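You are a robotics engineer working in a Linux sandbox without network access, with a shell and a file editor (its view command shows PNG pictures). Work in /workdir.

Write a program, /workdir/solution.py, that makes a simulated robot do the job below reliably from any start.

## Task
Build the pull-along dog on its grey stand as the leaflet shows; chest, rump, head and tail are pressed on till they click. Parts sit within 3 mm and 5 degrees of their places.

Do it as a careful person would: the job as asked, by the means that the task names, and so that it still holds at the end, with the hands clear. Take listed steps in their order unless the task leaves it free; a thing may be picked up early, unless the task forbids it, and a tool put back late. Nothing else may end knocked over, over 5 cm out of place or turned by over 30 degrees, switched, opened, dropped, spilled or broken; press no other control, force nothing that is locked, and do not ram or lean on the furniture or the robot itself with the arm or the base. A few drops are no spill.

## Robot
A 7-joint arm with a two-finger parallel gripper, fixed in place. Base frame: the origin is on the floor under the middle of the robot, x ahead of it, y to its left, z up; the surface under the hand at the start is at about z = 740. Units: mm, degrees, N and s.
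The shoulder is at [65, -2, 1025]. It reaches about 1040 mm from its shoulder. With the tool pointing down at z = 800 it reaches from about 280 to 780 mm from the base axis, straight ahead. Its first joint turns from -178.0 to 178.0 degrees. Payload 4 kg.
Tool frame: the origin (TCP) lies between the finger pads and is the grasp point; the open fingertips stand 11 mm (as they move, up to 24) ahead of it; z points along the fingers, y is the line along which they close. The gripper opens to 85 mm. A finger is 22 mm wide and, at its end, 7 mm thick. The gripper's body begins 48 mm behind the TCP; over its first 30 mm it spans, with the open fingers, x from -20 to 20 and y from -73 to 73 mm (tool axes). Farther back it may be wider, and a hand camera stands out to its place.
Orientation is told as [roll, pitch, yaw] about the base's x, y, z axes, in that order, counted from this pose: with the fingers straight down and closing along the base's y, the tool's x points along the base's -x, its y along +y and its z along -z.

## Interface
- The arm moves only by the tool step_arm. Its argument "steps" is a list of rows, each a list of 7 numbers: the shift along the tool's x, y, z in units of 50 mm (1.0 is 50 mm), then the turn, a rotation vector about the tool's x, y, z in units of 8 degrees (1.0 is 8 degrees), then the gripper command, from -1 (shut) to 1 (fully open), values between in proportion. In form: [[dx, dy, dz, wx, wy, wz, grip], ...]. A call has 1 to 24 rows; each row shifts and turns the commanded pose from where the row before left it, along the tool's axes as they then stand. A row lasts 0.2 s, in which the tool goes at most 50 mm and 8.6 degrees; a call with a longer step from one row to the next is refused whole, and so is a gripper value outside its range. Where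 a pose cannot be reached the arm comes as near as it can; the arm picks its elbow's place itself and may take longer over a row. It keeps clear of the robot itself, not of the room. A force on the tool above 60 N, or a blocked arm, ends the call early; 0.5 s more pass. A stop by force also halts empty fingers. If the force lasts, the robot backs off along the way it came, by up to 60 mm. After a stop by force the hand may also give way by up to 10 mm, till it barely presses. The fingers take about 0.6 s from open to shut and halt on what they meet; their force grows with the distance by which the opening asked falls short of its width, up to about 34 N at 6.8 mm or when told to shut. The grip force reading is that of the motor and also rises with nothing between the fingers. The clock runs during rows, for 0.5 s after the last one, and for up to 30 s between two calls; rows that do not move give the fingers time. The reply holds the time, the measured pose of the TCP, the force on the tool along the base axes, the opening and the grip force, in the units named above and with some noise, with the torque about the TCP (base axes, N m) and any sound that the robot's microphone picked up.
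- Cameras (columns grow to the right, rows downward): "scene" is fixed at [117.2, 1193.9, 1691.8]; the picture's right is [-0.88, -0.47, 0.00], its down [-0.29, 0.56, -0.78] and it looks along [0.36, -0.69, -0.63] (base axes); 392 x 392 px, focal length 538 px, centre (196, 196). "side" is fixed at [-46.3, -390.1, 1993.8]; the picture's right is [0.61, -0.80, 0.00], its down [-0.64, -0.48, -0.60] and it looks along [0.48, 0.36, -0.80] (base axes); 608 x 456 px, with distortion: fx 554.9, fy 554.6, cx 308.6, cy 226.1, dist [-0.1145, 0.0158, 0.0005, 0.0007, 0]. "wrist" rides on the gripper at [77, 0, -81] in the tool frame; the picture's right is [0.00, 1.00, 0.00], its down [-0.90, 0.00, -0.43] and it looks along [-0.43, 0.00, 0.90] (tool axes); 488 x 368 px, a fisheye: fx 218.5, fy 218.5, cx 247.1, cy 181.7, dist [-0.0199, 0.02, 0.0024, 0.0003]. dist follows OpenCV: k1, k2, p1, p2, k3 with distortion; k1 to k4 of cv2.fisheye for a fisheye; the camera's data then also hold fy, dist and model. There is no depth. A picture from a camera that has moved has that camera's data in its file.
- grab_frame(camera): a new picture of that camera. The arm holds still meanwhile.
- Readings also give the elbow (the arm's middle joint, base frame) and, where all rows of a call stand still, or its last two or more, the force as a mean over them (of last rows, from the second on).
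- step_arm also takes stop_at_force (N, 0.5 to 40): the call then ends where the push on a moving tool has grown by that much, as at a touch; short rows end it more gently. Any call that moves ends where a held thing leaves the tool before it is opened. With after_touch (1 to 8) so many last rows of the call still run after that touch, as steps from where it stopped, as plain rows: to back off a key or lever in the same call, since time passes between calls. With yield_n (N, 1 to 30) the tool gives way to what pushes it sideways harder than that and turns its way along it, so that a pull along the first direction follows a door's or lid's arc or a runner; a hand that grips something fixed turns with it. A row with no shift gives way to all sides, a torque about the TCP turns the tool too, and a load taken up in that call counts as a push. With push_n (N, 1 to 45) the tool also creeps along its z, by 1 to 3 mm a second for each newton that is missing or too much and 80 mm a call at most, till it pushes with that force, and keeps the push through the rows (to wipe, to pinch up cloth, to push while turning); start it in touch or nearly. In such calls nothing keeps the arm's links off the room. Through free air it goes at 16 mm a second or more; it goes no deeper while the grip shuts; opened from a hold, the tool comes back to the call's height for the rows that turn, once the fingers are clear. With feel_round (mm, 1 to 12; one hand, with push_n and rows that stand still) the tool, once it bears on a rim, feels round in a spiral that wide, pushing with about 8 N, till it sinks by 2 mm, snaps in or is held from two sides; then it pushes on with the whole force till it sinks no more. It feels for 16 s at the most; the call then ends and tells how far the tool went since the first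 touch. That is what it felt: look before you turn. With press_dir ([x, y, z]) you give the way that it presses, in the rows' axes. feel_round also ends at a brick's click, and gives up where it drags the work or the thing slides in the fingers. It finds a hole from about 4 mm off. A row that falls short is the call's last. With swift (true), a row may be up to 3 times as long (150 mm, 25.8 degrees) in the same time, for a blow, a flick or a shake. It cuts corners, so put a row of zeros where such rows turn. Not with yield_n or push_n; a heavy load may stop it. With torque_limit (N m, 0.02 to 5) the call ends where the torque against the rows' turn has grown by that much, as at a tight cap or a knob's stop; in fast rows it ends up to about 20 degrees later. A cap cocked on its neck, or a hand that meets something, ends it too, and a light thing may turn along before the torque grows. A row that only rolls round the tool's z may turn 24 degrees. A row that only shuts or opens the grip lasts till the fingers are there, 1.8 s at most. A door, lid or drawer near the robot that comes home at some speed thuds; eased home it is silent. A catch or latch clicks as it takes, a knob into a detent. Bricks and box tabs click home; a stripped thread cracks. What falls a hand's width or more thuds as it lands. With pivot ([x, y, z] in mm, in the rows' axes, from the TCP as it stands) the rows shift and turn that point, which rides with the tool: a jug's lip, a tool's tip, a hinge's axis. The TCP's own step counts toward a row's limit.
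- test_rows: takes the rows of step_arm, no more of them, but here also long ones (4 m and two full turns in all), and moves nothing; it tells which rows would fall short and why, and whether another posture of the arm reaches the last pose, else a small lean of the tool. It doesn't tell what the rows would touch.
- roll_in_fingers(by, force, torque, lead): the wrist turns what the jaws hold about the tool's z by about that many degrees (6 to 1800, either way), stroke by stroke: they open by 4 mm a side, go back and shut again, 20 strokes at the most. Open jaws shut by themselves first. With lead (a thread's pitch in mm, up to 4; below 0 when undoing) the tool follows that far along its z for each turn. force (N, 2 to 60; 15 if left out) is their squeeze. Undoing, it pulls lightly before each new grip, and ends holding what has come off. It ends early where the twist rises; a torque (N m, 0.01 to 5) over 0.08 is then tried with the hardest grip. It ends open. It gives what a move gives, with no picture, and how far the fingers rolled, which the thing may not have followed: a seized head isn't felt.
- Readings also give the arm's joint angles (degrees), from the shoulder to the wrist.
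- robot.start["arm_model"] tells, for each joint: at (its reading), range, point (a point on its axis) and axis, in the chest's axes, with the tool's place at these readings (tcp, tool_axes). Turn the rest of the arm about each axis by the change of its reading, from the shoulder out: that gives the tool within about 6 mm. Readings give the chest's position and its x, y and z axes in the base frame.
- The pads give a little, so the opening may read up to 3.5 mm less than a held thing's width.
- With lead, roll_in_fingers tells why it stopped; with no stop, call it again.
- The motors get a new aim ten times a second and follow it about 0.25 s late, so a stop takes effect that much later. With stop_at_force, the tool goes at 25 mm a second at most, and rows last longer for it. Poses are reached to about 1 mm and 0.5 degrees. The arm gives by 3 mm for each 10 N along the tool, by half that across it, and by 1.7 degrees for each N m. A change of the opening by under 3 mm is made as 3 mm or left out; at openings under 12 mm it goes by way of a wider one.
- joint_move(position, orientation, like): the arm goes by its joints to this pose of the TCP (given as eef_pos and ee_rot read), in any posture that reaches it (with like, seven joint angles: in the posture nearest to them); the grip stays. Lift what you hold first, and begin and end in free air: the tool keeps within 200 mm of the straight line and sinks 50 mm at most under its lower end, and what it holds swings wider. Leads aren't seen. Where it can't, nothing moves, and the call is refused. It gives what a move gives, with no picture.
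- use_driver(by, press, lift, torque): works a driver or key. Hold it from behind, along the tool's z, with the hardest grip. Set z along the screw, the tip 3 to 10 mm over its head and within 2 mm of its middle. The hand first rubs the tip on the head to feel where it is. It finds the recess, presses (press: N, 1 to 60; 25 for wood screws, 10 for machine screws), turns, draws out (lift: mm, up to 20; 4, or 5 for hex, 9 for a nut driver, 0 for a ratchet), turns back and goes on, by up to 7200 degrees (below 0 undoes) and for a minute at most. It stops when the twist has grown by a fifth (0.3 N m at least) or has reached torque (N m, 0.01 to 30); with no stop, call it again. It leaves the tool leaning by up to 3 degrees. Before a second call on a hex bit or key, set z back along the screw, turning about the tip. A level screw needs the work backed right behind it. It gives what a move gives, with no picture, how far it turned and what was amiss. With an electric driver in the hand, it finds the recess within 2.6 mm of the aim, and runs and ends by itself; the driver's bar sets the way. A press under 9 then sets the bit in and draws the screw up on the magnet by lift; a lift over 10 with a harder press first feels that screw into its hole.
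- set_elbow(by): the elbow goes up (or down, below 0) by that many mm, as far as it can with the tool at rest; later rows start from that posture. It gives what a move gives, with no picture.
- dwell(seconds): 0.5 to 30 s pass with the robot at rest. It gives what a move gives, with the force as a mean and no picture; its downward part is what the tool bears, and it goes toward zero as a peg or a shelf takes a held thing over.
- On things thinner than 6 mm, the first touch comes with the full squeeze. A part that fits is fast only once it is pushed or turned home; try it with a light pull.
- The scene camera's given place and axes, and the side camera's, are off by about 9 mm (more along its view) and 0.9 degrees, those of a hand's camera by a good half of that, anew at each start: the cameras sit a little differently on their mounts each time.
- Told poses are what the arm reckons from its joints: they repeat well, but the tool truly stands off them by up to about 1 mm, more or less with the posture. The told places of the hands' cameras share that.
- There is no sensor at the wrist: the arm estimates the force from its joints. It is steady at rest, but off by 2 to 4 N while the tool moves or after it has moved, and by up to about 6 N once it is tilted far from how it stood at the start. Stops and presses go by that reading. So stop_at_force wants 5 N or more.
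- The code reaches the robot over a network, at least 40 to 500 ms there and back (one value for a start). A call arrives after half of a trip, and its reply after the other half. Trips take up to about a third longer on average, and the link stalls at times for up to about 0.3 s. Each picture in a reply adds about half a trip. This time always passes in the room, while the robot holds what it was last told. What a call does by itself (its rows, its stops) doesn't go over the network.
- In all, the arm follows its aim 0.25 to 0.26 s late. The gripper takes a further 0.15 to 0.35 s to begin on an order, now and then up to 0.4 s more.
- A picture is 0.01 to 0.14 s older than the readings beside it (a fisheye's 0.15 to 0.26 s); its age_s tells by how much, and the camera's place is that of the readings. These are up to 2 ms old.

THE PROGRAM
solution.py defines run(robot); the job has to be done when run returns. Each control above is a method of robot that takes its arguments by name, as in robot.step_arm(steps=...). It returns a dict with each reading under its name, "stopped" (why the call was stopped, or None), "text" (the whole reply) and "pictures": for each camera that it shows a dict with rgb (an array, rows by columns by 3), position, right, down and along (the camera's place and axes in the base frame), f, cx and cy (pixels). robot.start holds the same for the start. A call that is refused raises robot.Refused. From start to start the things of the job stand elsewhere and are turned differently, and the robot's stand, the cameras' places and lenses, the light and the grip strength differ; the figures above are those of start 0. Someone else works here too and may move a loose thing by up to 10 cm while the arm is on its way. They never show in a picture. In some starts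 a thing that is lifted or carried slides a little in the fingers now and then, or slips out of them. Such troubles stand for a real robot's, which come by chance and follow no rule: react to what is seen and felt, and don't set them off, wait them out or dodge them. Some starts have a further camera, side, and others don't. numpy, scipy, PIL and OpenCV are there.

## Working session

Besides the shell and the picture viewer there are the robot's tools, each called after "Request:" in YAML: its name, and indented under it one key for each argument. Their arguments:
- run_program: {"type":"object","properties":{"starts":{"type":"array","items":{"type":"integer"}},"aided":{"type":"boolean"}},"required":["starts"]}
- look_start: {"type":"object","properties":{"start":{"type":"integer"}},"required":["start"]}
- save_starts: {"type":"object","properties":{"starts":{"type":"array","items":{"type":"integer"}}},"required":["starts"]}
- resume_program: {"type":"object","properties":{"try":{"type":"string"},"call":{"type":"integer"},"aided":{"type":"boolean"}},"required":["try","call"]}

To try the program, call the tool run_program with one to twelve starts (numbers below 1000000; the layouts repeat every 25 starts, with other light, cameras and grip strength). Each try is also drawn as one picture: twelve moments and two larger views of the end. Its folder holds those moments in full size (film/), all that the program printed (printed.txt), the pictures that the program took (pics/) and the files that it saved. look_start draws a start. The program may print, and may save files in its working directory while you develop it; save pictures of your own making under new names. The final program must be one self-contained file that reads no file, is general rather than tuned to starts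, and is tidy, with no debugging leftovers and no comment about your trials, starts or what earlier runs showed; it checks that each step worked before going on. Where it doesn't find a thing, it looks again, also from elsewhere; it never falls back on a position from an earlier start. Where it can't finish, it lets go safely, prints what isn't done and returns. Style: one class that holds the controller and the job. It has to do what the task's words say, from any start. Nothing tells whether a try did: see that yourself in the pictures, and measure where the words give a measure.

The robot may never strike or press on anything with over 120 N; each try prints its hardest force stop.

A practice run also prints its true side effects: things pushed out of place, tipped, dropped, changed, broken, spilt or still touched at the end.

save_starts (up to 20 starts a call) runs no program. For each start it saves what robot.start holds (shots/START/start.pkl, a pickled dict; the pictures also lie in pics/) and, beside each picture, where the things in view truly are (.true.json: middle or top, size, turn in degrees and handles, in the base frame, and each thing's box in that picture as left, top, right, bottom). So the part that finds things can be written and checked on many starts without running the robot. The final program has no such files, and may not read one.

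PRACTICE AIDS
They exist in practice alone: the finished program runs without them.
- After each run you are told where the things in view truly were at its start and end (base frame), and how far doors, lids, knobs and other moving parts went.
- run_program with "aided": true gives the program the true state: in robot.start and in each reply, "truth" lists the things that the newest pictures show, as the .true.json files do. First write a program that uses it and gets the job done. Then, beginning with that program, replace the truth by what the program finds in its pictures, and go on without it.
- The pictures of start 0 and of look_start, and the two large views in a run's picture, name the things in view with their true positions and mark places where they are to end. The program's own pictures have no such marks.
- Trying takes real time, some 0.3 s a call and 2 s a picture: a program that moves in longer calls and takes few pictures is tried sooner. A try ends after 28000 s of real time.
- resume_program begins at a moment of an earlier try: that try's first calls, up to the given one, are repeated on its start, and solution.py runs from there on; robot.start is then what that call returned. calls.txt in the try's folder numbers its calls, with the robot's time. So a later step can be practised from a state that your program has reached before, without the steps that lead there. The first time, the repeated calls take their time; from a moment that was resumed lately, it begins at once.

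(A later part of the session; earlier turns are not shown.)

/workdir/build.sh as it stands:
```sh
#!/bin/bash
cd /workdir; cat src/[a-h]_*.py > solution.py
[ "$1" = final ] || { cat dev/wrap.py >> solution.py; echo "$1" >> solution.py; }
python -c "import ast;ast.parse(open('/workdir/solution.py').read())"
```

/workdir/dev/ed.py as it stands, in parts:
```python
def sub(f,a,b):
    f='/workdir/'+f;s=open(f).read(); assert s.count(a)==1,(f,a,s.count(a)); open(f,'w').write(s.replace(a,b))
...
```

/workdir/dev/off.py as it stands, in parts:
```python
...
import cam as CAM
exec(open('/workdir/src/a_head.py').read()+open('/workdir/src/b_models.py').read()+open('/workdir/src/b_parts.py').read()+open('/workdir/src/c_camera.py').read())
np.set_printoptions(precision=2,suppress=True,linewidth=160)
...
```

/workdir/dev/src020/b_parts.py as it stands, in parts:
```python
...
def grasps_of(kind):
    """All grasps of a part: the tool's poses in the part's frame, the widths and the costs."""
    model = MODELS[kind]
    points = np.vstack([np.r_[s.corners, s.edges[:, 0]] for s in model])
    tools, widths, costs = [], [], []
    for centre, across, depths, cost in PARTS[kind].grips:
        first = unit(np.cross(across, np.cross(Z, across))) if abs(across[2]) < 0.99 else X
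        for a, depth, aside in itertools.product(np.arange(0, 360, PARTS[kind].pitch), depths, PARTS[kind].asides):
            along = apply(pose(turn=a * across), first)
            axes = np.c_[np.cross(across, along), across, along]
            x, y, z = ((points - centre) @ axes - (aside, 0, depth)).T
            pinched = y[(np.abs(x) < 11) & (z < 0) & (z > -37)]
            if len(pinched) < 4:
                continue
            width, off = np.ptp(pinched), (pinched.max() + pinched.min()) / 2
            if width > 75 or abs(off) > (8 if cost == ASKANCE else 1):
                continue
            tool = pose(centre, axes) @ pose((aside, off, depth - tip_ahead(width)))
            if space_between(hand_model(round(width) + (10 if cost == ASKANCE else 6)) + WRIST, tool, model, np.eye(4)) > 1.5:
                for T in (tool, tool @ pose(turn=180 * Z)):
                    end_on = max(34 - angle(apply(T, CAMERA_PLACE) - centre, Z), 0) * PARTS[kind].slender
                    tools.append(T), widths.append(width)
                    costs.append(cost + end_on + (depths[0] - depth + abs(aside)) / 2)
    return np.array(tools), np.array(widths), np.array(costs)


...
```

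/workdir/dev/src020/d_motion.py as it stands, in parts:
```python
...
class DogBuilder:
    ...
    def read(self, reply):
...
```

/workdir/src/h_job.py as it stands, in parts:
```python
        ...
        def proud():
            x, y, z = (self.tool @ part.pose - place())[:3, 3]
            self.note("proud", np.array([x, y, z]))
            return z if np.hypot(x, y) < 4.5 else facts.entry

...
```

```bash
cd /workdir; cat -n src/h_job.py; cat dev/wrap.py; cat dev/ed.py
```

```text
     1	    # ------------------------------------------------------------ handling parts
     2	
     3	    def take(self, part, grasp, width):
     4	        """Grips a part, from just behind its grasp, and lifts it."""
     5	        tool = part.pose @ grasp
     6	        gaps = [min(width + extra, OPEN) for extra in (24, 16, 12)]
     7	        self.set_gap(next((gap for gap in gaps if self.space_at(tool, gap, [part]) > 4), min(width + 8, OPEN)))
     8	        self.move(tool @ pose(-38 * Z))
     9	        self.follow([tool], 10, stop_at_force=10)
    10	        if self.stopped:
    11	            raise RuntimeError(f"the hand met something on its way to the {part.kind}")
    12	        self.set_gap(0)
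    13	        if abs(self.gap - width) > 5:
    14	            raise RuntimeError(f"the {part.kind} is not rightly between the fingers")
    15	        part.pose = part.seat = inverse(self.tool) @ part.pose
    16	        part.held, part.askew, part.width, part.edges, part.views = True, False, self.gap, 0.65, []
    17	        self.load, self.clicked = part, False
    18	        self.move(within_reach(shifted(self.tool, 40 * Z)) if postures(shifted(self.tool, 40 * Z)[None])[1][0] > 9
    19	                  else shifted(self.tool, 40 * Z), stride=15)
    20	        self.measure_load()
    21	
    22	    def release(self):
    23	        """Opens the fingers a little and draws them back."""
    24	        if self.load is not None:
    25	            self.load.pose, self.load.held = self.tool @ self.load.pose, False
    26	        self.load = None
    27	        self.set_gap(min(self.gap + 9, OPEN))
    28	        self.move(self.tool @ pose(-BACK_OFF * Z), stride=20)
    29	        self.set_gap(OPEN)
    30	
    31	    def fit_dog(self, views):
    32	        """Fits the chassis and what is clicked onto it, which has a little play on the stand."""
    33	        rigid = [item for item in self.items if item.built and (item.kind == "chassis" or item.clicked)]
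    34	        rigid = rigid or [self.find("stand")]
    35	        base, before = rigid[0], rigid[0].pose
    36	        self.fit(views, [(rigid, SETTLED)])
    37	        level = resting(base.model, Z, middle_of(base), bearing(base.pose[:3, 0]), before[2, 3])
    38	        for item in rigid[1:] + [base]:
    39	            item.pose = level @ inverse(base.pose) @ item.pose
    40	
    41	    def measure_load(self, at_dog=False):
    42	        """Measures how the part sits in the fingers, and where the dog is, in one picture."""
    43	        part, view = self.load, self.look()
    44	        self.check_load()
    45	        if at_dog:
    46	            self.fit_dog([view])
    47	        before = part.pose
    48	
    49	        def fitted(start, **options):
    50	            part.pose = start
    51	            edges = self.fit([view], [([part], PARTS[part.kind].play)], **options)[0]
    52	            shown = len(self.outline(view, part, self.items + [view.hand]).points)
    53	            return SimpleNamespace(pose=part.pose, edges=edges, merit=edges ** 2 * shown)
    54	
    55	        def pinched(T):
    56	            return all(space_between([pad], np.eye(4), part.model, T) < 0 for pad in hand_model(round(self.gap) - 4)[:2])
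    57	
    58	        best = fitted(part.seat)
    59	        if best.edges < 0.8 * part.edges:  # it may have slid or tipped between the pads
    60	            pivot = (tip_ahead(self.gap) - 6) * Z
    61	            starts = [shifted(part.seat, (x, 0, z)) for x in range(-36, 37, 6) for z in range(-6, 31, 6)]
    62	            starts += [pose(pivot, turn * Y) @ shifted(part.seat, -pivot) for turn in range(-45, 46, 10)
    63	                       if part.kind != "wheels"]
    64	            rough = sorted([fitted(start, reaches=(8, 3)) for start in starts if pinched(start)], key=lambda t: -t.merit)
    65	            other = max([fitted(trial.pose) for trial in rough[:4]] + [best], key=lambda trial: trial.merit)
    66	            self.note("slide", round(best.edges, 2), round(other.edges, 2), round(other.merit / (best.merit + 1e-3), 2), (other.pose - part.seat)[:3, 3])
    67	            if other.merit > 2 * best.merit and other.edges > 0.45 and pinched(other.pose):
    68	                best, part.seat = other, other.pose
    69	        part.pose, part.edges = best.pose, max(best.edges, 0.9 * part.edges)
    70	        self.note("held", (part.pose - before)[:3, 3], turn_of(part.pose @ inverse(before)), round(best.edges, 2))
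    71	        return best.edges
    72	
    73	    def put_down(self, target, rest):
    74	        """Lowers the held part onto the table at the target, where it will come to rest in the other pose."""
    75	        part = self.load
    76	        self.travel(shifted(target @ inverse(part.pose), 40 * Z))
    77	        self.measure_load()
    78	        aim = target @ inverse(part.pose)
    79	        self.follow([shifted(aim, 25 * Z), shifted(aim, -0.5 * Z)], 4, stop_at_force=6)
    80	        self.release()
    81	        part.pose = rest
    82	
    83	    def clear_away(self, part):
    84	        step = self.fetch(part)
    85	        self.put_down(step.target, step.rest)
    86	
    87	    def choose(self, kind):
    88	        """The loose part of a kind that lies nearest to the stand."""
    89	        if not self.loose(kind):
    90	            self.explore()
    91	        if not self.loose(kind):
    92	            raise RuntimeError(f"the {kind} was not found")
    93	        return min(self.loose(kind), key=lambda item: np.linalg.norm(middle_of(item) - self.goal_of(0)[:3, 3]))
    94	
    95	    def fetch(self, part, goals=None):
    96	        """Takes a part in a grasp that suits one of the goals, or else a free spot, and gives the plan for it.
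    97	
    98	        On the way the part is regrasped, and others are cleared away, as needed.
    99	        """
   100	        for _ in range(12):
   101	            part = part if part in self.items else self.choose(part.kind)
   102	            step = self.plan(part, goals)
   103	            if step is None:
   104	                if len(part.views) < 3:
   105	                    part = self.inspect(part) or part
   106	                elif other := goals and self.blocker(part, goals):
   107	                    self.clear_away(other)
   108	                else:
   109	                    part.views = []
   110	                    raise RuntimeError(f"there is no grasp for the {part.kind}")
   111	                continue
   112	            self.set_gap(OPEN)
   113	            self.travel(part.pose @ step.grasp @ pose(-BACK_OFF * Z))
   114	            before, view = thing(part.kind, part.pose), self.look()
   115	            found = self.reidentify([view] + (part.views if self.presence(part, [view]) > 1 else []), part)
   116	            if found is not None and (found.edges < 0.55 or self.setbacks > 1) and len(found.views) < 3:
   117	                part = self.inspect(found) or part
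   118	            elif not self.review([view], found) and found is part and same_pose(part, before, 6, 8):
   119	                self.take(part, step.grasp, step.width)
   120	                if step.last:
   121	                    return step
   122	                self.put_down(step.target, step.rest)
   123	            else:
   124	                part = found or part
   125	        raise RuntimeError(f"the {part.kind} could not be brought into a fitting grasp")
   126	
   127	    def press(self, force, **options):
   128	        self.send([np.zeros(6)] * 5, push_n=force, press_dir=(-self.tool[2, :3]).tolist(), **options)
   129	
   130	    def line_up(self, place, hover):
   131	        """Brings the held part to hover over its place. It and the dog are measured anew after each move."""
   132	        part = self.load
   133	        for _ in range(4):
   134	            if self.measure_load(at_dog=True) < 0.25:
   135	                raise RuntimeError(f"the {part.kind} is not seen well in the fingers")
   136	            seated = place() @ inverse(part.pose)
   137	            target = shifted(seated, hover)
   138	            if self.is_at(target, 1.5, 1.5):
   139	                break
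   140	            if not self.is_at(target, 60, 15) or self.space_at(seated, self.gap) < -3:
   141	                raise RuntimeError(f"the {part.kind} shifted too far in the fingers")
   142	            self.follow([target], 5, stop_at_force=10)
   143	            if self.stopped or not self.is_at(target, 4, 2.5):
   144	                raise RuntimeError(f"the {part.kind} could not be brought over its place")
   145	
   146	    def insert(self, number, spin):
   147	        """Lines the held part up over its place, feels for the opening and pushes the part in."""
   148	        part, facts = self.load, PARTS[self.load.kind]
   149	        hover, swerve = (facts.entry + 6) * Z, self.goal_of(number)[:3, :3] @ facts.swerve
   150	
   151	        def place(by=(0, 0, 0)):
   152	            return shifted(self.goal_of(number) @ spin, by)
   153	
   154	        def proud():
   155	            x, y, z = (self.tool @ part.pose - place())[:3, 3]
   156	            self.note("proud", np.array([x, y, z]))
   157	            return z if np.hypot(x, y) < 4.5 else facts.entry
   158	
   159	        self.travel(place(hover + swerve + 22 * Z) @ inverse(part.pose))
   160	        for attempt in range(5):
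   161	            self.line_up(place, hover + swerve)
   162	            aside = 1.3 * (attempt > 1) * heading(self.chance.uniform(0, 360))
   163	            self.follow([place(aside + by) @ inverse(part.pose) for by in (hover, -1.5 * Z)], 2.5, stop_at_force=7)
   164	            if proud() > facts.entry - 4:
   165	                self.press(10, feel_round=4)
   166	            if not self.clicked:
   167	                self.measure_load()
   168	            for force in (18, 30, 45) if facts.press_at else (12,):
   169	                if not self.clicked and (-3 if facts.press_at else 2) < proud() < facts.entry - 3:
   170	                    self.press(force)
   171	            if self.clicked:
   172	                self.press(20)
   173	            if self.clicked or proud() < (facts.entry - 3 if facts.press_at else min(facts.entry - 6, 6)):
   174	                return self.release()
   175	            self.move(shifted(self.tool, (place(hover) - self.tool @ part.pose)[2, 3] * Z), stride=8)
   176	        raise RuntimeError(f"the {part.kind} did not go in")
   177	
   178	    def press_home(self, part):
   179	        """Presses a part that is in its place, but has not clicked, with the shut fingertips."""
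   180	        tips = apply(part.pose, PARTS[part.kind].press_at)
   181	        tools = [upright_tool(tips + tip_ahead(0) * Z, yaw) for yaw in range(0, 360, 30)]
   182	        tool = min(tools, key=lambda T: postures(T[None])[1][0] - self.space_at(T, 0, [part]))
   183	        self.set_gap(0)
   184	        self.travel(shifted(tool, 25 * Z))
   185	        self.follow([shifted(tool, -15 * Z)], 4, stop_at_force=8)
   186	        for force in (30, 45):
   187	            if not self.clicked:
   188	                self.press(force)
   189	        self.move(shifted(tool, 50 * Z))
   190	        self.set_gap(OPEN)
   191	
   192	    def misfit(self, part, views):
   193	        """How far a part is from where it is thought to be, in mm or degrees; inf if it is not seen there."""
   194	        trial = thing(part.kind, part.pose)
   195	        self.forget(part)
   196	        edges = self.fit(views, [([trial], FREE / 2)])[0]
   197	        self.items.append(part)
   198	        off = np.linalg.norm(middle_of(trial) - middle_of(part)), np.linalg.norm(turn_of(inverse(part.pose) @ trial.pose))
   199	        self.note("seat", middle_of(trial) - middle_of(part), turn_of(trial.pose @ inverse(part.pose)), round(edges, 2))
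   200	        return max(off[0], off[1] * 3 / 5) if edges > 0.4 else np.inf
   201	
   202	    def check_dog(self):
   203	        """Looks at the dog from all sides. A part that is not held down and has left its place is loose again."""
   204	        views = self.look_round(apply(self.goal_of(0), 40 * Z), 230)
   205	        self.fit_dog(views)
   206	        for part in sorted([item for item in self.items if item.step is not None], key=lambda item: -item.step):
   207	            covered = any(space_between(part.model, shifted(part.pose, 12 * Z), item.model, item.pose) < -1
   208	                          for item in self.items if item.step is not None and item.step > part.step)
   209	            if not part.clicked and not covered and self.misfit(part, views) > 5:
   210	                part.built, part.step = False, None
   211	                self.inspect(part)
   212	
   213	    # ------------------------------------------------------------ the job
   214	
   215	    def get_bearings(self):
   216	        """Finds the stand and the parts."""
   217	        if self.find("stand") is None or not self.find("stand").built:
   218	            views = self.survey()
   219	            if self.find("stand") is None:
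   220	                raise RuntimeError("the stand was not found")
   221	            self.search(self.calibrate(views), askew=True)
   222	
   223	    def steps_left(self):
   224	        return [number for number in range(len(STEPS)) if all(item.step != number for item in self.items)]
   225	
   226	    def mount_part(self):
   227	        """Does the first step of the leaflet that is still open."""
   228	        if self.setbacks and len(self.steps_left()) < len(STEPS):
   229	            self.check_dog()
   230	        if set(self.missing()) - {"leaflet"}:
   231	            self.explore()
   232	        number = self.steps_left()[0]
   233	        kind = STEPS[number][0]
   234	        for _ in range(6):
   235	            other = self.in_the_way(number)
   236	            if other is None:
   237	                break
   238	            self.clear_away(other)
   239	        goal = self.goal_of(number)
   240	        spin = inverse(goal) @ self.fetch(self.choose(kind), list(goal @ PARTS[kind].alike)).target
   241	        part = self.load
   242	        self.insert(number, spin)
   243	        if PARTS[kind].press_at and not self.clicked and self.misfit(part, [self.look()]) < 6:
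   244	            self.press_home(part)
   245	        part.pose = self.goal_of(number) @ spin
   246	        if not self.clicked and (PARTS[kind].press_at or self.misfit(part, [self.look()]) > 5):
   247	            if self.misfit(part, self.look_round(middle_of(part), 190)) > 4:
   248	                self.inspect(part)
   249	                raise RuntimeError(f"the {kind} does not sit right")
   250	        part.built, part.step, part.clicked = True, number, self.clicked
   251	
   252	    def recover(self):
   253	        """After a setback: sets down what is still held, and gets the hand clear."""
   254	        if self.load is not None:
   255	            self.set_gap(0)
   256	            if self.gap < 3:
   257	                self.forget(self.load)
   258	                self.load = None
   259	        if self.load is None:
   260	            return self.release()
   261	        part = self.load
   262	        part.width = self.gap
   263	        self.move(shifted(self.tool, 30 * Z), stride=15)
   264	        let_go, rests = self.placings(part)
   265	        grasps = PARTS[part.kind].alike @ inverse(part.pose)
   266	        costs = self.grasp_costs(let_go, grasps, np.full(len(grasps), self.gap), 0)
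   267	        at, grasp = np.unravel_index(np.argmin(costs), costs.shape)
   268	        tool = let_go[at] @ grasps[grasp]
   269	        if np.isinf(costs.min()):
   270	            tool = upright_tool(tool[:3, 3], bearing(tool[:3, 3]) + 180)
   271	            body = np.r_[apply(part.pose, corners_of(part.model)), corners_of(hand_model(round(self.gap)))]
   272	            tool = shifted(tool, (TABLE_Z + 1 - apply(tool, body)[:, 2].min()) * Z)
   273	        self.put_down(tool @ part.pose, rests[at])
   274	        self.inspect(part)
   275	
   276	    def persist(self, action):
   277	        """Tries something till it works, a few times at most. Tells whether it did."""
   278	        for self.setbacks in range(10):
   279	            try:
   280	                if self.setbacks:
   281	                    self.recover()
   282	                action()
   283	                return True
   284	            except (RuntimeError, self.robot.Refused) as trouble:
   285	                print(f"Setback: {trouble}")
   286	        return False
   287	
   288	    def build(self):
   289	        going = self.persist(self.get_bearings)
   290	        for _ in range(2 * len(STEPS)):
   291	            if going and self.steps_left():
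   292	                going = self.persist(self.mount_part) and (self.steps_left() or self.persist(self.check_dog))
   293	        if not going:
   294	            self.persist(self.recover)
   295	        self.persist(self.straighten)
   296	        left = [STEPS[number][0] for number in self.steps_left()]
   297	        left += [f"the click of the {item.kind}" for item in self.items
   298	                 if item.step is not None and PARTS[item.kind].press_at and not item.clicked]
   299	        print(f"Not done: {', '.join(left)}." if left else "The dog is built.")
   300	
   301	
   302	def run(robot):
   303	    DogBuilder(robot).build()


# ---- development wrapper
import pickle, time, traceback, re, sys
np.set_printoptions(precision=1, suppress=True, linewidth=200)
LOG = open('log.txt', 'w'); SHOTS = []
class Spy:
    def __init__(s, robot): s.r = robot; s.start = robot.start; s.Refused = robot.Refused; s.n = 0; s.t = 0; s.truth = None
    def __getattr__(s, name):
        f = getattr(s.r, name)
        def call(**k):
            if BUILDER: flush(BUILDER[0])
            o = f(**k); s.n += 1; s.t = o.get('t', s.t); s.truth = o.get('truth', s.truth)
            opts = {a: (np.round(b, 2).tolist() if a == 'press_dir' else b) for a, b in k.items() if a not in ('steps', 'position', 'orientation', 'like', 'camera', 'seconds')}
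            extra = [l for l in o['text'].split('\n') if not re.match(r'(t|eef_pos|ee_rot|force|ft_torque|finger_gap|gripper_force|joint angles|elbow|chest position|chest axes|mean force|joints allow a turn about the tool.s z of):', l) and l.strip()]
            if name != 'grab_frame' and (opts and list(opts) != ['stop_at_force'] or extra or VERBOSE or sys._getframe(2).f_code.co_name == 'set_gap' and k['steps'][0][6] == -1):
                log(f"    {name}{len(k.get('steps', ''))} {opts} p={o['eef_pos']} F={o['force']} gap={o['finger_gap']} gf={o['gripper_force']}", ' | '.join(extra).replace('the force on the tool changed by as much as was asked; the commanded pose now lies on the row', 'TOUCH').replace("'s line, as far along as the tool got", '')[:400])
            return o
        return call
VERBOSE = False; PEND = []; BUILDER = []
def flush(s):
    while PEND:
        p = PEND.pop(); p['after'] = [(i.kind, i.pose.copy(), i.held, i.built, i.askew) for i in s.items]; pickle.dump(p, PK); PK.flush()
def log(*a):
    print(f'[{SPY.n} {SPY.t:.0f}s]', *a, file=LOG, flush=True)
def brief(x):
    if isinstance(x, SimpleNamespace) and hasattr(x, 'kind'): return f"{x.kind}@{middle_of(x)}" + (f" e={x.edges:.2f}" if hasattr(x, 'edges') else '')
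    if isinstance(x, np.ndarray) and x.shape == (4, 4): return f"T{x[:3,3].round().astype(int)}"
    if isinstance(x, (list, tuple)): return '[' + ' '.join(brief(y) for y in x[:4]) + ']' if len(x) < 5 else f'[{len(x)}]'
    if isinstance(x, SimpleNamespace): return 'v'
    if isinstance(x, float): return f'{x:.2f}'
    return str(x)
class Dev(DogBuilder):
    def note(s, *a):
        if a[0] == 'held' and SPY.truth:
            m = apply(s.tool, middle_of(s.load)); T = [t for t in SPY.truth if s.load.kind in t['name'] and 'centre' in t]
            if T: t = min(T, key=lambda t: np.linalg.norm(t['centre'] - m)); a += ('ERR', (m - t['centre']) @ s.tool[:3, :3], 'tilt', t.get('tilt'))
        log('  ', *a)
    def look(s):
        v = DogBuilder.look(s)
        p = dict(v.lens); p['rgb'] = cv2.imencode('.png', p['rgb'])[1]
        p.update(tcp=s.tool[:3, 3], R=s.tool[:3, :3], gap=s.gap, truth=SPY.truth, call=SPY.n, mount=s.mount.copy(),
                 items=[(i.kind, i.pose.copy(), i.held, i.built, i.askew) for i in s.items])
        flush(s); PEND.append(p); SHOTS.append(0); log('   shot', len(SHOTS) - 1, 'q', s.joints.round().astype(int))
        return v
def traced(name, before):
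    f = getattr(DogBuilder, name)
    def g(s, *a, **k):
        if before: log(name, *map(brief, a))
        t = time.process_time(); r = f(s, *a, **k)
        if not before: log(' ', name, *map(brief, a), '->', brief(r), f'{time.process_time()-t:.1f}s')
        return r
    setattr(Dev, name, g)
for nm in 'survey calibrate mount_part take put_down insert explore recover inspect press_home check_dog'.split():
    if hasattr(DogBuilder, nm): traced(nm, True)
for nm in 'reidentify'.split(): traced(nm, False)
def _plan(s, part, goals=None):
    r = DogBuilder.plan(s, part, goals)
    if sys._getframe(1).f_code.co_name == 'fetch' or r is None: log('  plan', brief(part), 'NONE' if r is None else f"w{r.width:.0f} tip{apply(r.grasp, (0, 0, tip_ahead(r.width))).round().astype(int)} tilt {angle((part.pose @ r.grasp)[:3, 2], -Z):.0f}>{angle((r.target @ r.grasp)[:3, 2], -Z):.0f} final={r.last}", '' if goals else 'ASIDE')
    return r
Dev.plan = _plan
def _review(s, views, known=None):
    a = list(s.items); r = DogBuilder.review(s, views, known)
    if r or len(a) != len(s.items): log('  review gone', *[brief(i) for i in a if not any(i is j for j in s.items)], 'new', *[brief(i) for i in s.items if not any(i is j for j in a)][:3], 'missing', s.missing())
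    return r
Dev.review = _review
_print = print
def print(*a, **k):
    _print(*a, **k)
    if 'file' not in k: log('PRINT', *a)
def run(robot):
    global SPY, PK
    SPY = Spy(robot); PK = open('views.pkl', 'wb'); b = Dev(SPY); BUILDER.append(b)
    try: b.build()
    except Exception: log(traceback.format_exc()[-700:]); print(traceback.format_exc()[-200:])
    flush(b); log('mount', b.mount[:3, 3], turn_of(b.mount), 'cpu', time.process_time())
    log('items', *[brief(i).split(' e=')[0] for i in b.items])
# ---- fault injection (dev): DROP = kinds dropped once over their place; NOPRESS = no hard press in the grip
DROP = set(); NOPRESS = False; DROPPED = set(); RNG = np.random.default_rng()
def _line_up(s, place, hover):
    k = s.load.kind
    if k in DROP and k not in DROPPED:
        DROPPED.add(k); by = np.r_[RNG.normal(0, 10), RNG.normal(-10, 20), 0]
        T = shifted(s.tool, by + 15 * Z)
        while s.space_at(T, s.gap + 10, load=s.load) < 4: T = shifted(T, 5 * Z)
        s.move(shifted(s.tool, (T - s.tool)[2, 3] * Z), T); lost, s.load = s.load, None; s.forget(lost); s.set_gap(min(s.gap + 9, OPEN)); s.set_gap(s.gap)
        log('DROPPED', k, by); raise RuntimeError(f'test drop of the {k}')
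    return DogBuilder.line_up(s, place, hover)
Dev.line_up = _line_up
def _press(s, force, **o):
    if NOPRESS and s.load is not None and PARTS[s.load.kind].press_at and not o and not s.clicked: return
    return DogBuilder.press(s, force, **o)
Dev.press = _press
#FLAGS
def sub(f,a,b):
    f='/workdir/'+f;s=open(f).read(); assert s.count(a)==1,(f,a,s.count(a)); open(f,'w').write(s.replace(a,b))
def span(f,a,z,b):
    f='/workdir/'+f;s=open(f).read(); assert s.count(a)==1,(f,a,s.count(a)); i=s.index(a);j=s.index(z,i+1) if z else len(s); open(f,'w').write(s[:i]+b+s[j:])
```

```bash
cd /workdir; cat > /tmp/e1.py <<'EOF'
exec(open('/workdir/dev/ed.py').read())
sub('src/b_parts.py', '''            pinched = y[(np.abs(x) < 11) & (z < 0) & (z > -37)]
            if len(pinched) < 4:
                continue
''', '''            pinched = y[(np.abs(x) < 11) & (z < 0) & (z > -37)]
            surely = y[(np.abs(x) < 9) & (z < -0.5) & (z > -35)]
            if len(surely) < 4 or np.ptp(pinched) - np.ptp(surely) > 4:
                continue
''')
sub('src/h_job.py', 'if proud() > facts.entry - 4:', 'if proud() > facts.entry - 5:')
sub('src/h_job.py', '< proud() < facts.entry - 3:', '< proud() < facts.entry - 5:')
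sub('src/h_job.py', 'proud() < (facts.entry - 3 if facts.press_at else min(facts.entry - 6, 6)):', 'proud() < min(facts.entry - 6, 6):')
EOF
python /tmp/e1.py; ./build.sh; cat dev/tplan.py; cat dev/tchain.py; cat dev/off.py
```

```text
import os;os.environ['OMP_NUM_THREADS']=os.environ['OPENBLAS_NUM_THREADS']='1'
exec(open('/workdir/dev/off.py').read())
cal=pickle.load(open('/workdir/dev/cal2.pkl','rb'))
def one(n):
    v=V();v.setbacks=0;v.chance=np.random.default_rng(0);T=truths(over(n));v.tool=np.eye(4)
    v.items=[x for x in map(truth_pose,T) if x]+[thing('stand',cal[n][1])]
    for it in v.items:
        if it.kind=='wheels': it.pose=resting(it.model,Z,middle_of(it),bearing(it.pose[:3,0]))
        if it.kind=='ear' and middle_of(it)[2]>750: it.pose=resting(it.model,PARTS['ear'].rests[0],(450,400),0)
    lf=[x for x in T if 'leaf' in x['name']][0];it=thing('leaflet',pose(turn=(lf['yaw']+90)*Z));it.pose=shifted(it.pose,np.r_[lf['centre'][:2],872.5]-middle_of(it));v.items.append(it)
    out=f'{n}';t=time.time()
    v.find('stand').built=True
    for num,(kind,host,place) in enumerate(STEPS):
        host=v.find(host);part=v.choose(kind);out+=f' | {kind[:4]}'
        for _ in range(4):
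            b=v.in_the_way(num)
            if b is None: break
            s2=v.plan(b);out+=f' (clear {b.kind} {bool(s2)})'
            if s2: b.pose=s2.rest
            else: break
        for k in range(6):
            st=v.plan(part,list(host.pose@place@PARTS[kind].alike))
            if st is None:
                b=v.blocker(part,list(host.pose@place@PARTS[kind].alike));s2=b and v.plan(b)
                if s2: out+=f' (aside {b.kind})';b.pose=s2.rest;continue
                out+=f' NONE{b and b.kind}';part.pose=host.pose@place;break
            g,w,tg,fin=st.grasp,st.width,st.target,st.last;tl=lambda P:round(angle((P@g)[:3,2],-Z))
            out+=f' {w:.0f}:{tl(part.pose)}>{tl(tg)}';part.pose=tg if fin else st.rest
            if fin: break
        part.built=True
    return out+f' t={time.time()-t:.0f}'
if __name__=='__main__':
    import multiprocessing as mp
    ns=[int(a) for a in sys.argv[1:]] or range(100,124)
    with mp.Pool(2) as p:
        for o in p.imap(one,ns): print(o,flush=True)
src=open('/workdir/dev/tplan.py').read().split("    out=f'{n}'")[0]+"    return v\n"
exec(src)
def job(a):
    num,iu=a;kind=STEPS[num][0];up=PARTS[kind].rests[iu];out=f'{kind} {up.round(1)}'
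    for spot,yaw in (((440,-186),-53),((720,330),20),((700,-380),110)):
        v=one(109);v.find('stand').built=True
        for k in range(num):
            p=v.choose(STEPS[k][0]);p.pose=v.goal_of(k);p.built=True
        part=v.choose(kind);v.items=[i for i in v.items if i.built or i is part or i.kind=='leaflet']
        part.pose=resting(part.model,up,spot,yaw);out+=' |'
        for k in range(6):
            st=v.plan(part,list(v.goal_of(num)@PARTS[kind].alike))
            if st is None: out+=' NONE';break
            g,w,tg,fin=st.grasp,st.width,st.target,st.last;tl=lambda P:round(angle((P@g)[:3,2],-Z))
            out+=f' {w:.0f}:{tl(part.pose)}>{tl(tg)}'+('' if fin else 'xyz'[np.argmax(abs(tg[2,:3]))]+'-+'[int(tg[2,np.argmax(abs(tg[2,:3]))]>0)]);part.pose=tg if fin else st.rest
            if fin: break
    return out
import multiprocessing as mp
nums=[int(a) for a in sys.argv[1:]] or (0,1,3,4,5,6,8,9)
with mp.Pool(2) as p:
    for o in p.imap(job,[(n,i) for n in nums for i in range(len(PARTS[STEPS[n][0]].rests))]): print(o,flush=True)
import sys; sys.path.insert(0,'/workdir/dev')
import pickle, time
from cam import load, sheet, view as vview, cal9
import cam as CAM
exec(open('/workdir/src/a_head.py').read()+open('/workdir/src/b_models.py').read()+open('/workdir/src/b_parts.py').read()+open('/workdir/src/c_camera.py').read())
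np.set_printoptions(precision=2,suppress=True,linewidth=160)
import os
exec(''.join(open('/workdir/src/'+f).read() for f in sorted(os.listdir('/workdir/src')) if f[0] in 'defgh'))
class V(DogBuilder):
    def __init__(s): s.items=[];s.mount=np.eye(4);s.load=None
    all=property(lambda s:s.items,lambda s,x:setattr(s,'items',x))
    def things(s): return s.items
def mk(v,c): return v.make_view(c,pose(c['tcp'],c['R']),c['gap'])
def overlay(v,view,items,width=None,n=400,res=False):
    c=dict(view.lens);cam=v.camera(view);c['position']=cam[:3,3];c['right'],c['down'],c['along']=cam[:3,:3].T
    L=[v.outline(view,it,[o for o in v.things() if not any(o is i for i in items)]+list(items)+[view.hand]) for it in items]
    px=np.vstack([l.pixels for l in L])
    if not len(px): return np.zeros((n,n,3),np.uint8)
    m=(px.min(0)+px.max(0))/2;w=width or (px.max(0)-px.min(0)).max()+14;s=n/w
    M=np.array([[s,0,n/2-s*m[0]],[0,s,n/2-s*m[1]]])
    im=cv2.warpAffine((255*np.clip(view.image*0.8,0,1)**0.8).astype(np.uint8),M,(n,n),flags=cv2.INTER_CUBIC)
    for l in L:
        if not len(l.pixels): continue
        o,cl=v.find_edges(view,l,2.)
        for p,oo,k in zip(l.pixels,o,cl):
            q=M@np.r_[p,1];cv2.circle(im,(int(q[0]*16),int(q[1]*16)),18,(0,255,0) if abs(oo)<.5 and k>.3 else (255,0,255) if k<=.3 else (255,255,0) if oo>0 else (0,200,255),-1,cv2.LINE_AA,4)
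    return im
def truth_pose(t):
    k={'toy chassis':'chassis','pair of toy wheels':'wheels','toy collar':'collar','toy ear':'ear','toy dog chest':'chest','spotted toy rump':'rump','toy dog head':'head','toy tail':'tail','peg block':'block'}.get(t['name'])
    if k is None: return None
    R=pose(turn=(t['yaw']+(0 if k=='wheels' else 180))*Z)
    if k=='chest': R=R@pose(turn=-90*X)
    if k=='ear': R=R@pose(turn=t['tilt']*X)
    it=thing(k,R); it.pose=shifted(R,np.array(t['centre'])-middle_of(it)); return it


def over(n): return load(f'/workdir/runs/0{10 if n<112 else 11}_start{n}')
def truths(S):
    T={}
    for c in S:
        for t in c['truth']: T[t['name'],tuple(np.round(np.array(t['centre'])/1))]=t
    out=[]
    for t in T.values():
        if not any(o['name']==t['name'] and np.linalg.norm(np.subtract(o['centre'],t['centre']))<5 for o in out): out.append(t)
    return out
```

```bash
cd /workdir; time python dev/tplan.py 2>&1 | cut -c1-260
```

```text
100 | chas (clear chest True) 40:0>0 | whee 70:0>0 | whee 70:30>0 | ches 14:45>45 40:0>0 | rump 40:0>0 | coll 38:60>60 38:0>0 | head 40:15>15 | ear 20:6>18 19:57>7 | ear 20:2>18 19:57>8 | tail 18:0>0 t=93
101 | chas 40:0>0 | whee 70:0>0 | whee 70:0>0 | ches 14:30>60 40:0>0 | rump 40:0>0 | coll 38:15>15 | head 40:0>0 | ear 19:47>15 | ear 20:10>20 19:57>7 | tail 18:0>0 t=54
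102 | chas 40:0>0 | whee 70:0>0 | whee (aside head) 70:30>0 | ches 14:30>60 40:0>0 | rump 40:0>0 | coll 38:0>0 | head 40:0>0 | ear 20:4>18 20:50>15 | ear 19:47>15 | tail 18:0>0 t=53
103 | chas 40:0>0 | whee 70:0>0 | whee 70:0>0 | ches 14:30>60 40:0>0 | rump 40:0>0 | coll 38:0>0 | head 40:15>15 | ear 19:47>15 | ear 20:2>18 19:57>8 | tail 18:0>0 t=39
104 | chas 40:15>15 | whee 70:0>0 | whee 70:0>0 | ches 14:45>45 40:0>0 | rump 40:0>0 | coll 38:0>0 | head 57:30>30 40:0>0 | ear 20:6>18 20:50>15 | ear 20:6>18 19:57>7 | tail 18:0>0 t=75
105 | chas (clear ear True) 40:0>0 | whee 70:0>0 | whee 70:0>0 | ches 44:0>0 14:45>45 40:0>0 | rump 40:0>0 | coll 38:0>0 | head 40:0>0 | ear 20:40>23 | ear 19:57>7 | tail 18:0>0 t=58
106 | chas (clear wheels True) 40:0>0 | whee 70:0>0 | whee 70:0>0 | ches 14:0>0 14:45>45 40:0>0 | rump 40:0>0 | coll 38:30>30 38:0>0 | head 40:30>30 | ear 48:15>3 20:43>23 | ear 20:13>21 19:57>7 | tail 18:0>0 t=27
107 | chas 40:0>0 | whee 70:0>0 | whee 70:0>0 | ches 14:0>0 14:45>45 40:0>0 | rump 40:0>0 | coll 38:0>0 | head 57:45>45 40:0>0 | ear 20:6>18 20:50>15 | ear 20:2>18 19:57>7 | tail 18:15>15 t=54
108 | chas 40:0>0 | whee 70:0>0 | whee 70:0>0 | ches 14:0>0 14:45>45 40:0>0 | rump 40:0>0 | coll 38:0>0 | head 40:0>0 | ear 20:40>22 | ear 19:55>8 | tail 18:0>0 t=38
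109 | chas (clear wheels True) 40:0>0 | whee 70:30>0 | whee 70:0>0 | ches 14:0>0 14:45>45 40:0>0 | rump 40:0>0 | coll 38:0>0 | head 40:0>0 | ear 20:13>21 20:50>15 | ear 20:11>21 19:57>7 | tail 18:0>0 t=23
110 | chas (clear rump True) 40:0>0 | whee 70:0>0 | whee 70:45>15 | ches 14:30>60 40:0>0 | rump 40:0>0 | coll 38:0>0 | head 40:15>15 | ear 19:47>15 | ear 19:62>0 | tail 18:30>30 t=14
111 | chas 40:0>0 | whee 70:0>0 | whee 70:30>0 | ches 14:30>60 40:0>0 | rump 40:0>0 | coll 38:0>0 | head 40:0>0 | ear 20:6>18 20:50>15 | ear 20:13>21 19:57>8 | tail 18:15>15 t=56
112 | chas 40:0>0 | whee 70:0>0 | whee 70:30>0 | ches 14:45>45 40:0>0 | rump 40:0>0 | coll 38:15>15 | head 40:0>0 | ear 21:28>15 20:50>15 | ear 20:6>18 19:64>0 | tail 18:0>0 t=23
113 | chas 40:0>0 | whee 70:0>0 | whee 70:0>0 | ches 14:0>0 14:45>45 40:0>0 | rump 40:0>0 | coll 38:0>0 | head 40:0>0 | ear 17:32>30 | ear 19:55>8 | tail 18:15>15 t=16
114 | chas (clear ear True) 40:0>0 | whee 70:0>0 | whee 70:0>0 | ches 56:30>30 14:45>45 40:0>0 | rump 40:0>0 | coll 38:15>15 | head 40:0>0 | ear 20:50>15 | ear 20:13>21 19:57>7 | tail 18:0>0 t=34
115 | chas (clear wheels True) 40:0>0 | whee 70:0>0 | whee 70:0>0 | ches 14:0>0 14:45>45 40:0>0 | rump 40:15>15 | coll 38:0>0 | head 40:0>0 | ear 20:6>18 20:50>15 | ear 19:64>0 | tail 18:30>30 t=18
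116 | chas 40:0>0 | whee 70:0>0 | whee 70:30>0 | ches 14:30>60 40:0>0 | rump 40:0>0 | coll 38:0>0 | head 40:0>0 | ear 19:49>15 | ear 19:62>0 | tail 18:15>15 t=27
117 | chas 40:0>0 | whee 70:0>0 | whee 70:0>0 | ches 14:45>45 40:0>0 | rump 40:0>0 | coll 38:0>0 | head 40:0>0 | ear 19:47>15 | ear 20:13>21 19:57>7 | tail 18:15>15 t=45
118 | chas (clear chest True) 40:0>0 | whee 70:0>0 | whee 70:0>0 | ches 14:45>45 40:0>0 | rump 40:0>0 | coll 38:45>45 38:0>0 | head 40:0>0 | ear 20:11>21 20:50>15 | ear 19:55>7 | tail 18:0>0 t=44
119 | chas 40:0>0 | whee 70:0>0 | whee 70:0>0 | ches 14:45>45 40:0>0 | rump 40:0>0 | coll 38:0>0 | head 40:15>15 | ear 21:28>15 20:50>15 | ear 19:57>7 | tail 18:45>45 t=17
120 | chas 40:0>0 | whee 70:0>0 | whee 70:0>0 | ches 14:30>60 40:0>0 | rump 40:0>0 | coll 38:0>0 | head 40:0>0 | ear 19:49>15 | ear 21:28>15 19:57>7 | tail 18:0>0 t=46
121 | chas 40:0>0 | whee 70:0>0 | whee 70:30>0 | ches 14:45>45 40:0>0 | rump 40:0>0 | coll 38:30>30 38:0>0 | head 40:0>0 | ear 20:40>23 | ear 48:8>10 19:57>7 | tail 18:0>0 t=20
122 | chas 40:0>0 | whee 8:15>15 70:0>0 | whee 70:45>15 | ches 14:30>60 40:0>0 | rump 40:0>0 | coll 38:0>0 | head 40:0>0 | ear 20:11>21 20:43>23 | ear 19:55>7 | tail 18:15>15 t=43
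123 | chas 40:0>0 | whee 70:0>0 | whee 70:0>0 | ches 14:30>60 40:0>0 | rump 40:0>0 | coll 38:0>0 | head 40:0>0 | ear 20:6>18 20:50>15 | ear 20:6>18 19:57>7 | tail 18:15>15 t=25
real	7m54.122s
user	14m21.993s
sys	0m45.534s
```

```bash
cd /workdir; time timeout 570 python dev/tchain.py 2>&1 | cut -c1-220
```

```text
chassis [0. 0. 1.] | 40:0>0 | 40:0>0 | 40:15>15
chassis [0. 1. 0.] | 18:0>44y+ 40:0>0 | 18:15>46y+ 40:0>0 | 18:15>46y+ 40:0>0
chassis [-0. -1. -0.] | 18:0>44y- 40:0>0 | 18:15>46y- 40:0>0 | 18:15>46y- 40:0>0
chassis [ 0.   0.6 -0.8] | 18:53>44y+ 40:0>0 | 18:55>46y+ 40:0>0 | NONE
chassis [ 0.  -0.6 -0.8] | 18:53>44y- 40:0>0 | 18:59>51y- 40:0>0 | 18:53>44y- 40:0>0
chassis [-0. -0. -1.] | NONE | NONE | NONE
wheels [0. 0. 1.] | 70:0>0 | 70:15>15 | 70:30>0
wheels [0. 1. 0.] | 43:30>60z+ 70:0>0 | 44:15>15y+ 43:30>60z+ 70:0>0 | 44:15>15y+ 43:30>60z+ 70:0>0
chest [0. 0. 1.] | 40:0>0 | 40:15>15 | 40:15>15
chest [0. 1. 0.] | 14:45>45z+ 40:0>0 | 44:15>15y+ 14:45>45z+ 40:0>0 | 44:15>15y+ 14:60>30
chest [-0. -1. -0.] | 14:45>45z+ 40:0>0 | 44:15>15y- 14:45>45z+ 40:0>0 | 14:45>45z+ 40:0>0
chest [1. 0. 0.] | 14:0>0x+ 40:45>45z+ 40:0>0 | 40:30>60z+ 40:0>0 | 40:15>15x+ 40:45>45z+ 40:0>0
chest [-1. -0. -0.] | 40:45>45z+ 40:0>0 | 40:15>15x- 40:60>30 | 40:60>30
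chest [ 0.4  0.  -0.9] | 40:7>60x+ 40:45>45z+ 40:0>0 | 40:22>45x+ 40:45>45z+ 40:0>0 | 40:53>60x- 40:60>30
chest [-0.9  0.  -0.5] | 44:31>0x- 40:60>30 | 40:29>60x- 40:60>30 | 40:61>60z+ 40:0>0
rump [0. 0. 1.] | 40:0>0 | 40:15>15 | 40:15>15
rump [0. 1. 0.] | 67:45>52x- 40:60>30 | 44:30>60x- 40:45>45z+ 40:0>0 | 44:15>15y+ 44:30>60x- 40:30>60z+ 40:0>0
rump [-0. -1. -0.] | 44:0>0y- 44:30>60x- 40:30>60z+ 40:0>0 | 44:30>60x- 40:45>45z+ 40:0>0 | 44:15>15y- 44:30>60x- 40:60>30
rump [-1. -0. -0.] | 40:30>60z+ 40:0>0 | 40:15>15x- 40:60>30 | 40:60>30
rump [-0. -0. -1.] | 40:0>0z- 40:30>60x- 40:60>30 | 40:30>60x- 40:60>30 | 40:15>15z- 40:30>60x- 40:60>30
rump [1. 0. 0.] | 40:30>60z+ 40:0>0 | 40:30>60z+ 40:0>0 | 40:60>30z- 40:30>60x- 40:60>30
collar [0. 0. 1.] | 38:0>0 | 38:15>15 | 38:15>15
collar [1. 0. 0.] | 38:45>45 | 38:30>60z+ 38:0>0 | 38:60>30
head [0. 0. 1.] | 40:0>0 | 40:15>15 | 40:15>15
head [0. 1. 0.] | 42:45>45x+ 40:30>60z+ 40:0>0 | 42:15>15y+ 42:45>45x+ 40:60>30 | 42:60>30x+ 40:60>30
head [-0. -1. -0.] | 42:45>45x+ 40:30>60z+ 40:0>0 | 42:15>15y- 42:60>30x+ 40:60>30 | 42:60>30x+ 40:60>30
head [1. 0. 0.] | 40:0>0x+ 40:60>30 | 40:30>60z+ 40:0>0 | 40:15>15x+ 40:60>30
head [-0. -0. -1.] | 40:45>45x+ 40:60>30 | 40:15>15z- 40:45>45x+ 40:60>30 | 40:45>45x+ 40:60>30
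ear [-0.3  0.8  0.4] | 19:57>7 | 48:5>5y+ 19:57>7 | 20:18>18y+ 19:57>7
ear [0.3 0.8 0.4] | 19:64>0 | 19:57>7 | 20:38>38y+ 19:57>7
ear [-0. -1. -0.] | 17:45>45 | 44:8>8y- 17:45>45 | 17:45>45
ear [-0. -0. -1.] | 26:52>53y+ 19:57>7 | 21:8>8z- 26:52>53y+ 19:57>7 | 26:15>15z- 26:60>45y+ 19:57>7
ear [-1.   0.  -0.1] | 48:19>58y+ 20:18>18y+ 19:57>7 | 21:15>15x- 21:45>54z+ 19:57>7 | 21:45>54z+ 19:57>7
ear [ 1.   0.  -0.1] | 48:19>58y+ 19:57>7 | 48:19>58y+ 19:57>7 | 21:15>15x+ 48:19>58y+ 20:50>15
ear [0.  0.9 0.5] | 19:55>7 | 48:8>10y+ 19:57>7 | 20:13>21y+ 19:57>7
tail [1. 0. 0.] | 18:3>3x+ 18:57>30 | 18:27>60 | 18:18>18x+ 18:57>30
real	2m0.151s
user	3m36.839s
sys	0m7.803s
```

```bash
cd /workdir; cp -r src dev/src022; ./build.sh final; awk 'length>118 {print FILENAME":"FNR": "length}' src/*.py; grep -n "self.note\|RuntimeError(" src/*.py | cut -c1-170; python -m pyflakes solution.py 2>&1 | head; python --version
```

```text
src/b_models.py:66: 122
src/b_parts.py:45: 126
src/b_parts.py:49: 119
src/b_parts.py:51: 121
src/b_parts.py:64: 123
src/b_parts.py:65: 123
src/b_parts.py:66: 123
src/b_parts.py:91: 122
src/b_parts.py:122: 126
src/d_motion.py:91: 124
src/d_motion.py:113: 125
src/d_motion.py:127: 125
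src/e_vision.py:125: 122
src/f_find.py:19: 119
src/f_find.py:44: 120
src/f_find.py:66: 124
src/f_find.py:74: 121
src/f_find.py:99: 125
src/f_find.py:104: 123
src/f_find.py:119: 123
src/f_find.py:121: 123
src/f_find.py:127: 120
src/f_find.py:241: 120
src/g_plan.py:15: 120
src/g_plan.py:117: 119
src/h_job.py:56: 121
src/h_job.py:64: 121
src/h_job.py:66: 153
src/h_job.py:198: 122
src/h_job.py:199: 120
src/d_motion.py:46:            raise RuntimeError(f"the {lost.kind} slipped out of the fingers")
src/d_motion.py:64:                raise RuntimeError("the arm fell short of its path")
src/d_motion.py:77:            raise RuntimeError(f"a move was stopped: {self.stopped}")
src/d_motion.py:86:            raise RuntimeError(f"the {self.load.kind} slipped out of the fingers")
src/d_motion.py:140:            raise RuntimeError("there is no free way")
src/d_motion.py:147:            raise RuntimeError("a place is out of reach")
src/d_motion.py:155:            self.note("off", (inverse(self.tool) @ target)[:3, 3], self.joints)
src/d_motion.py:156:        raise RuntimeError("the arm fell short of its aim")
src/f_find.py:243:            raise RuntimeError("the stand was not seen well")
src/h_job.py:11:            raise RuntimeError(f"the hand met something on its way to the {part.kind}")
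src/h_job.py:14:            raise RuntimeError(f"the {part.kind} is not rightly between the fingers")
src/h_job.py:66:            self.note("slide", round(best.edges, 2), round(other.edges, 2), round(other.merit / (best.merit + 1e-3), 2), (other.pose - part.seat)[:3, 3])
src/h_job.py:70:        self.note("held", (part.pose - before)[:3, 3], turn_of(part.pose @ inverse(before)), round(best.edges, 2))
src/h_job.py:92:            raise RuntimeError(f"the {kind} was not found")
src/h_job.py:110:                    raise RuntimeError(f"there is no grasp for the {part.kind}")
src/h_job.py:125:        raise RuntimeError(f"the {part.kind} could not be brought into a fitting grasp")
src/h_job.py:135:                raise RuntimeError(f"the {part.kind} is not seen well in the fingers")
src/h_job.py:141:                raise RuntimeError(f"the {part.kind} shifted too far in the fingers")
src/h_job.py:144:                raise RuntimeError(f"the {part.kind} could not be brought over its place")
src/h_job.py:156:            self.note("proud", np.array([x, y, z]))
src/h_job.py:176:        raise RuntimeError(f"the {part.kind} did not go in")
src/h_job.py:199:        self.note("seat", middle_of(trial) - middle_of(part), turn_of(trial.pose @ inverse(part.pose)), round(edges, 2))
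src/h_job.py:220:                raise RuntimeError("the stand was not found")
src/h_job.py:249:                raise RuntimeError(f"the {kind} does not sit right")
python3.13: No module named pyflakes
Python 3.13.15
```

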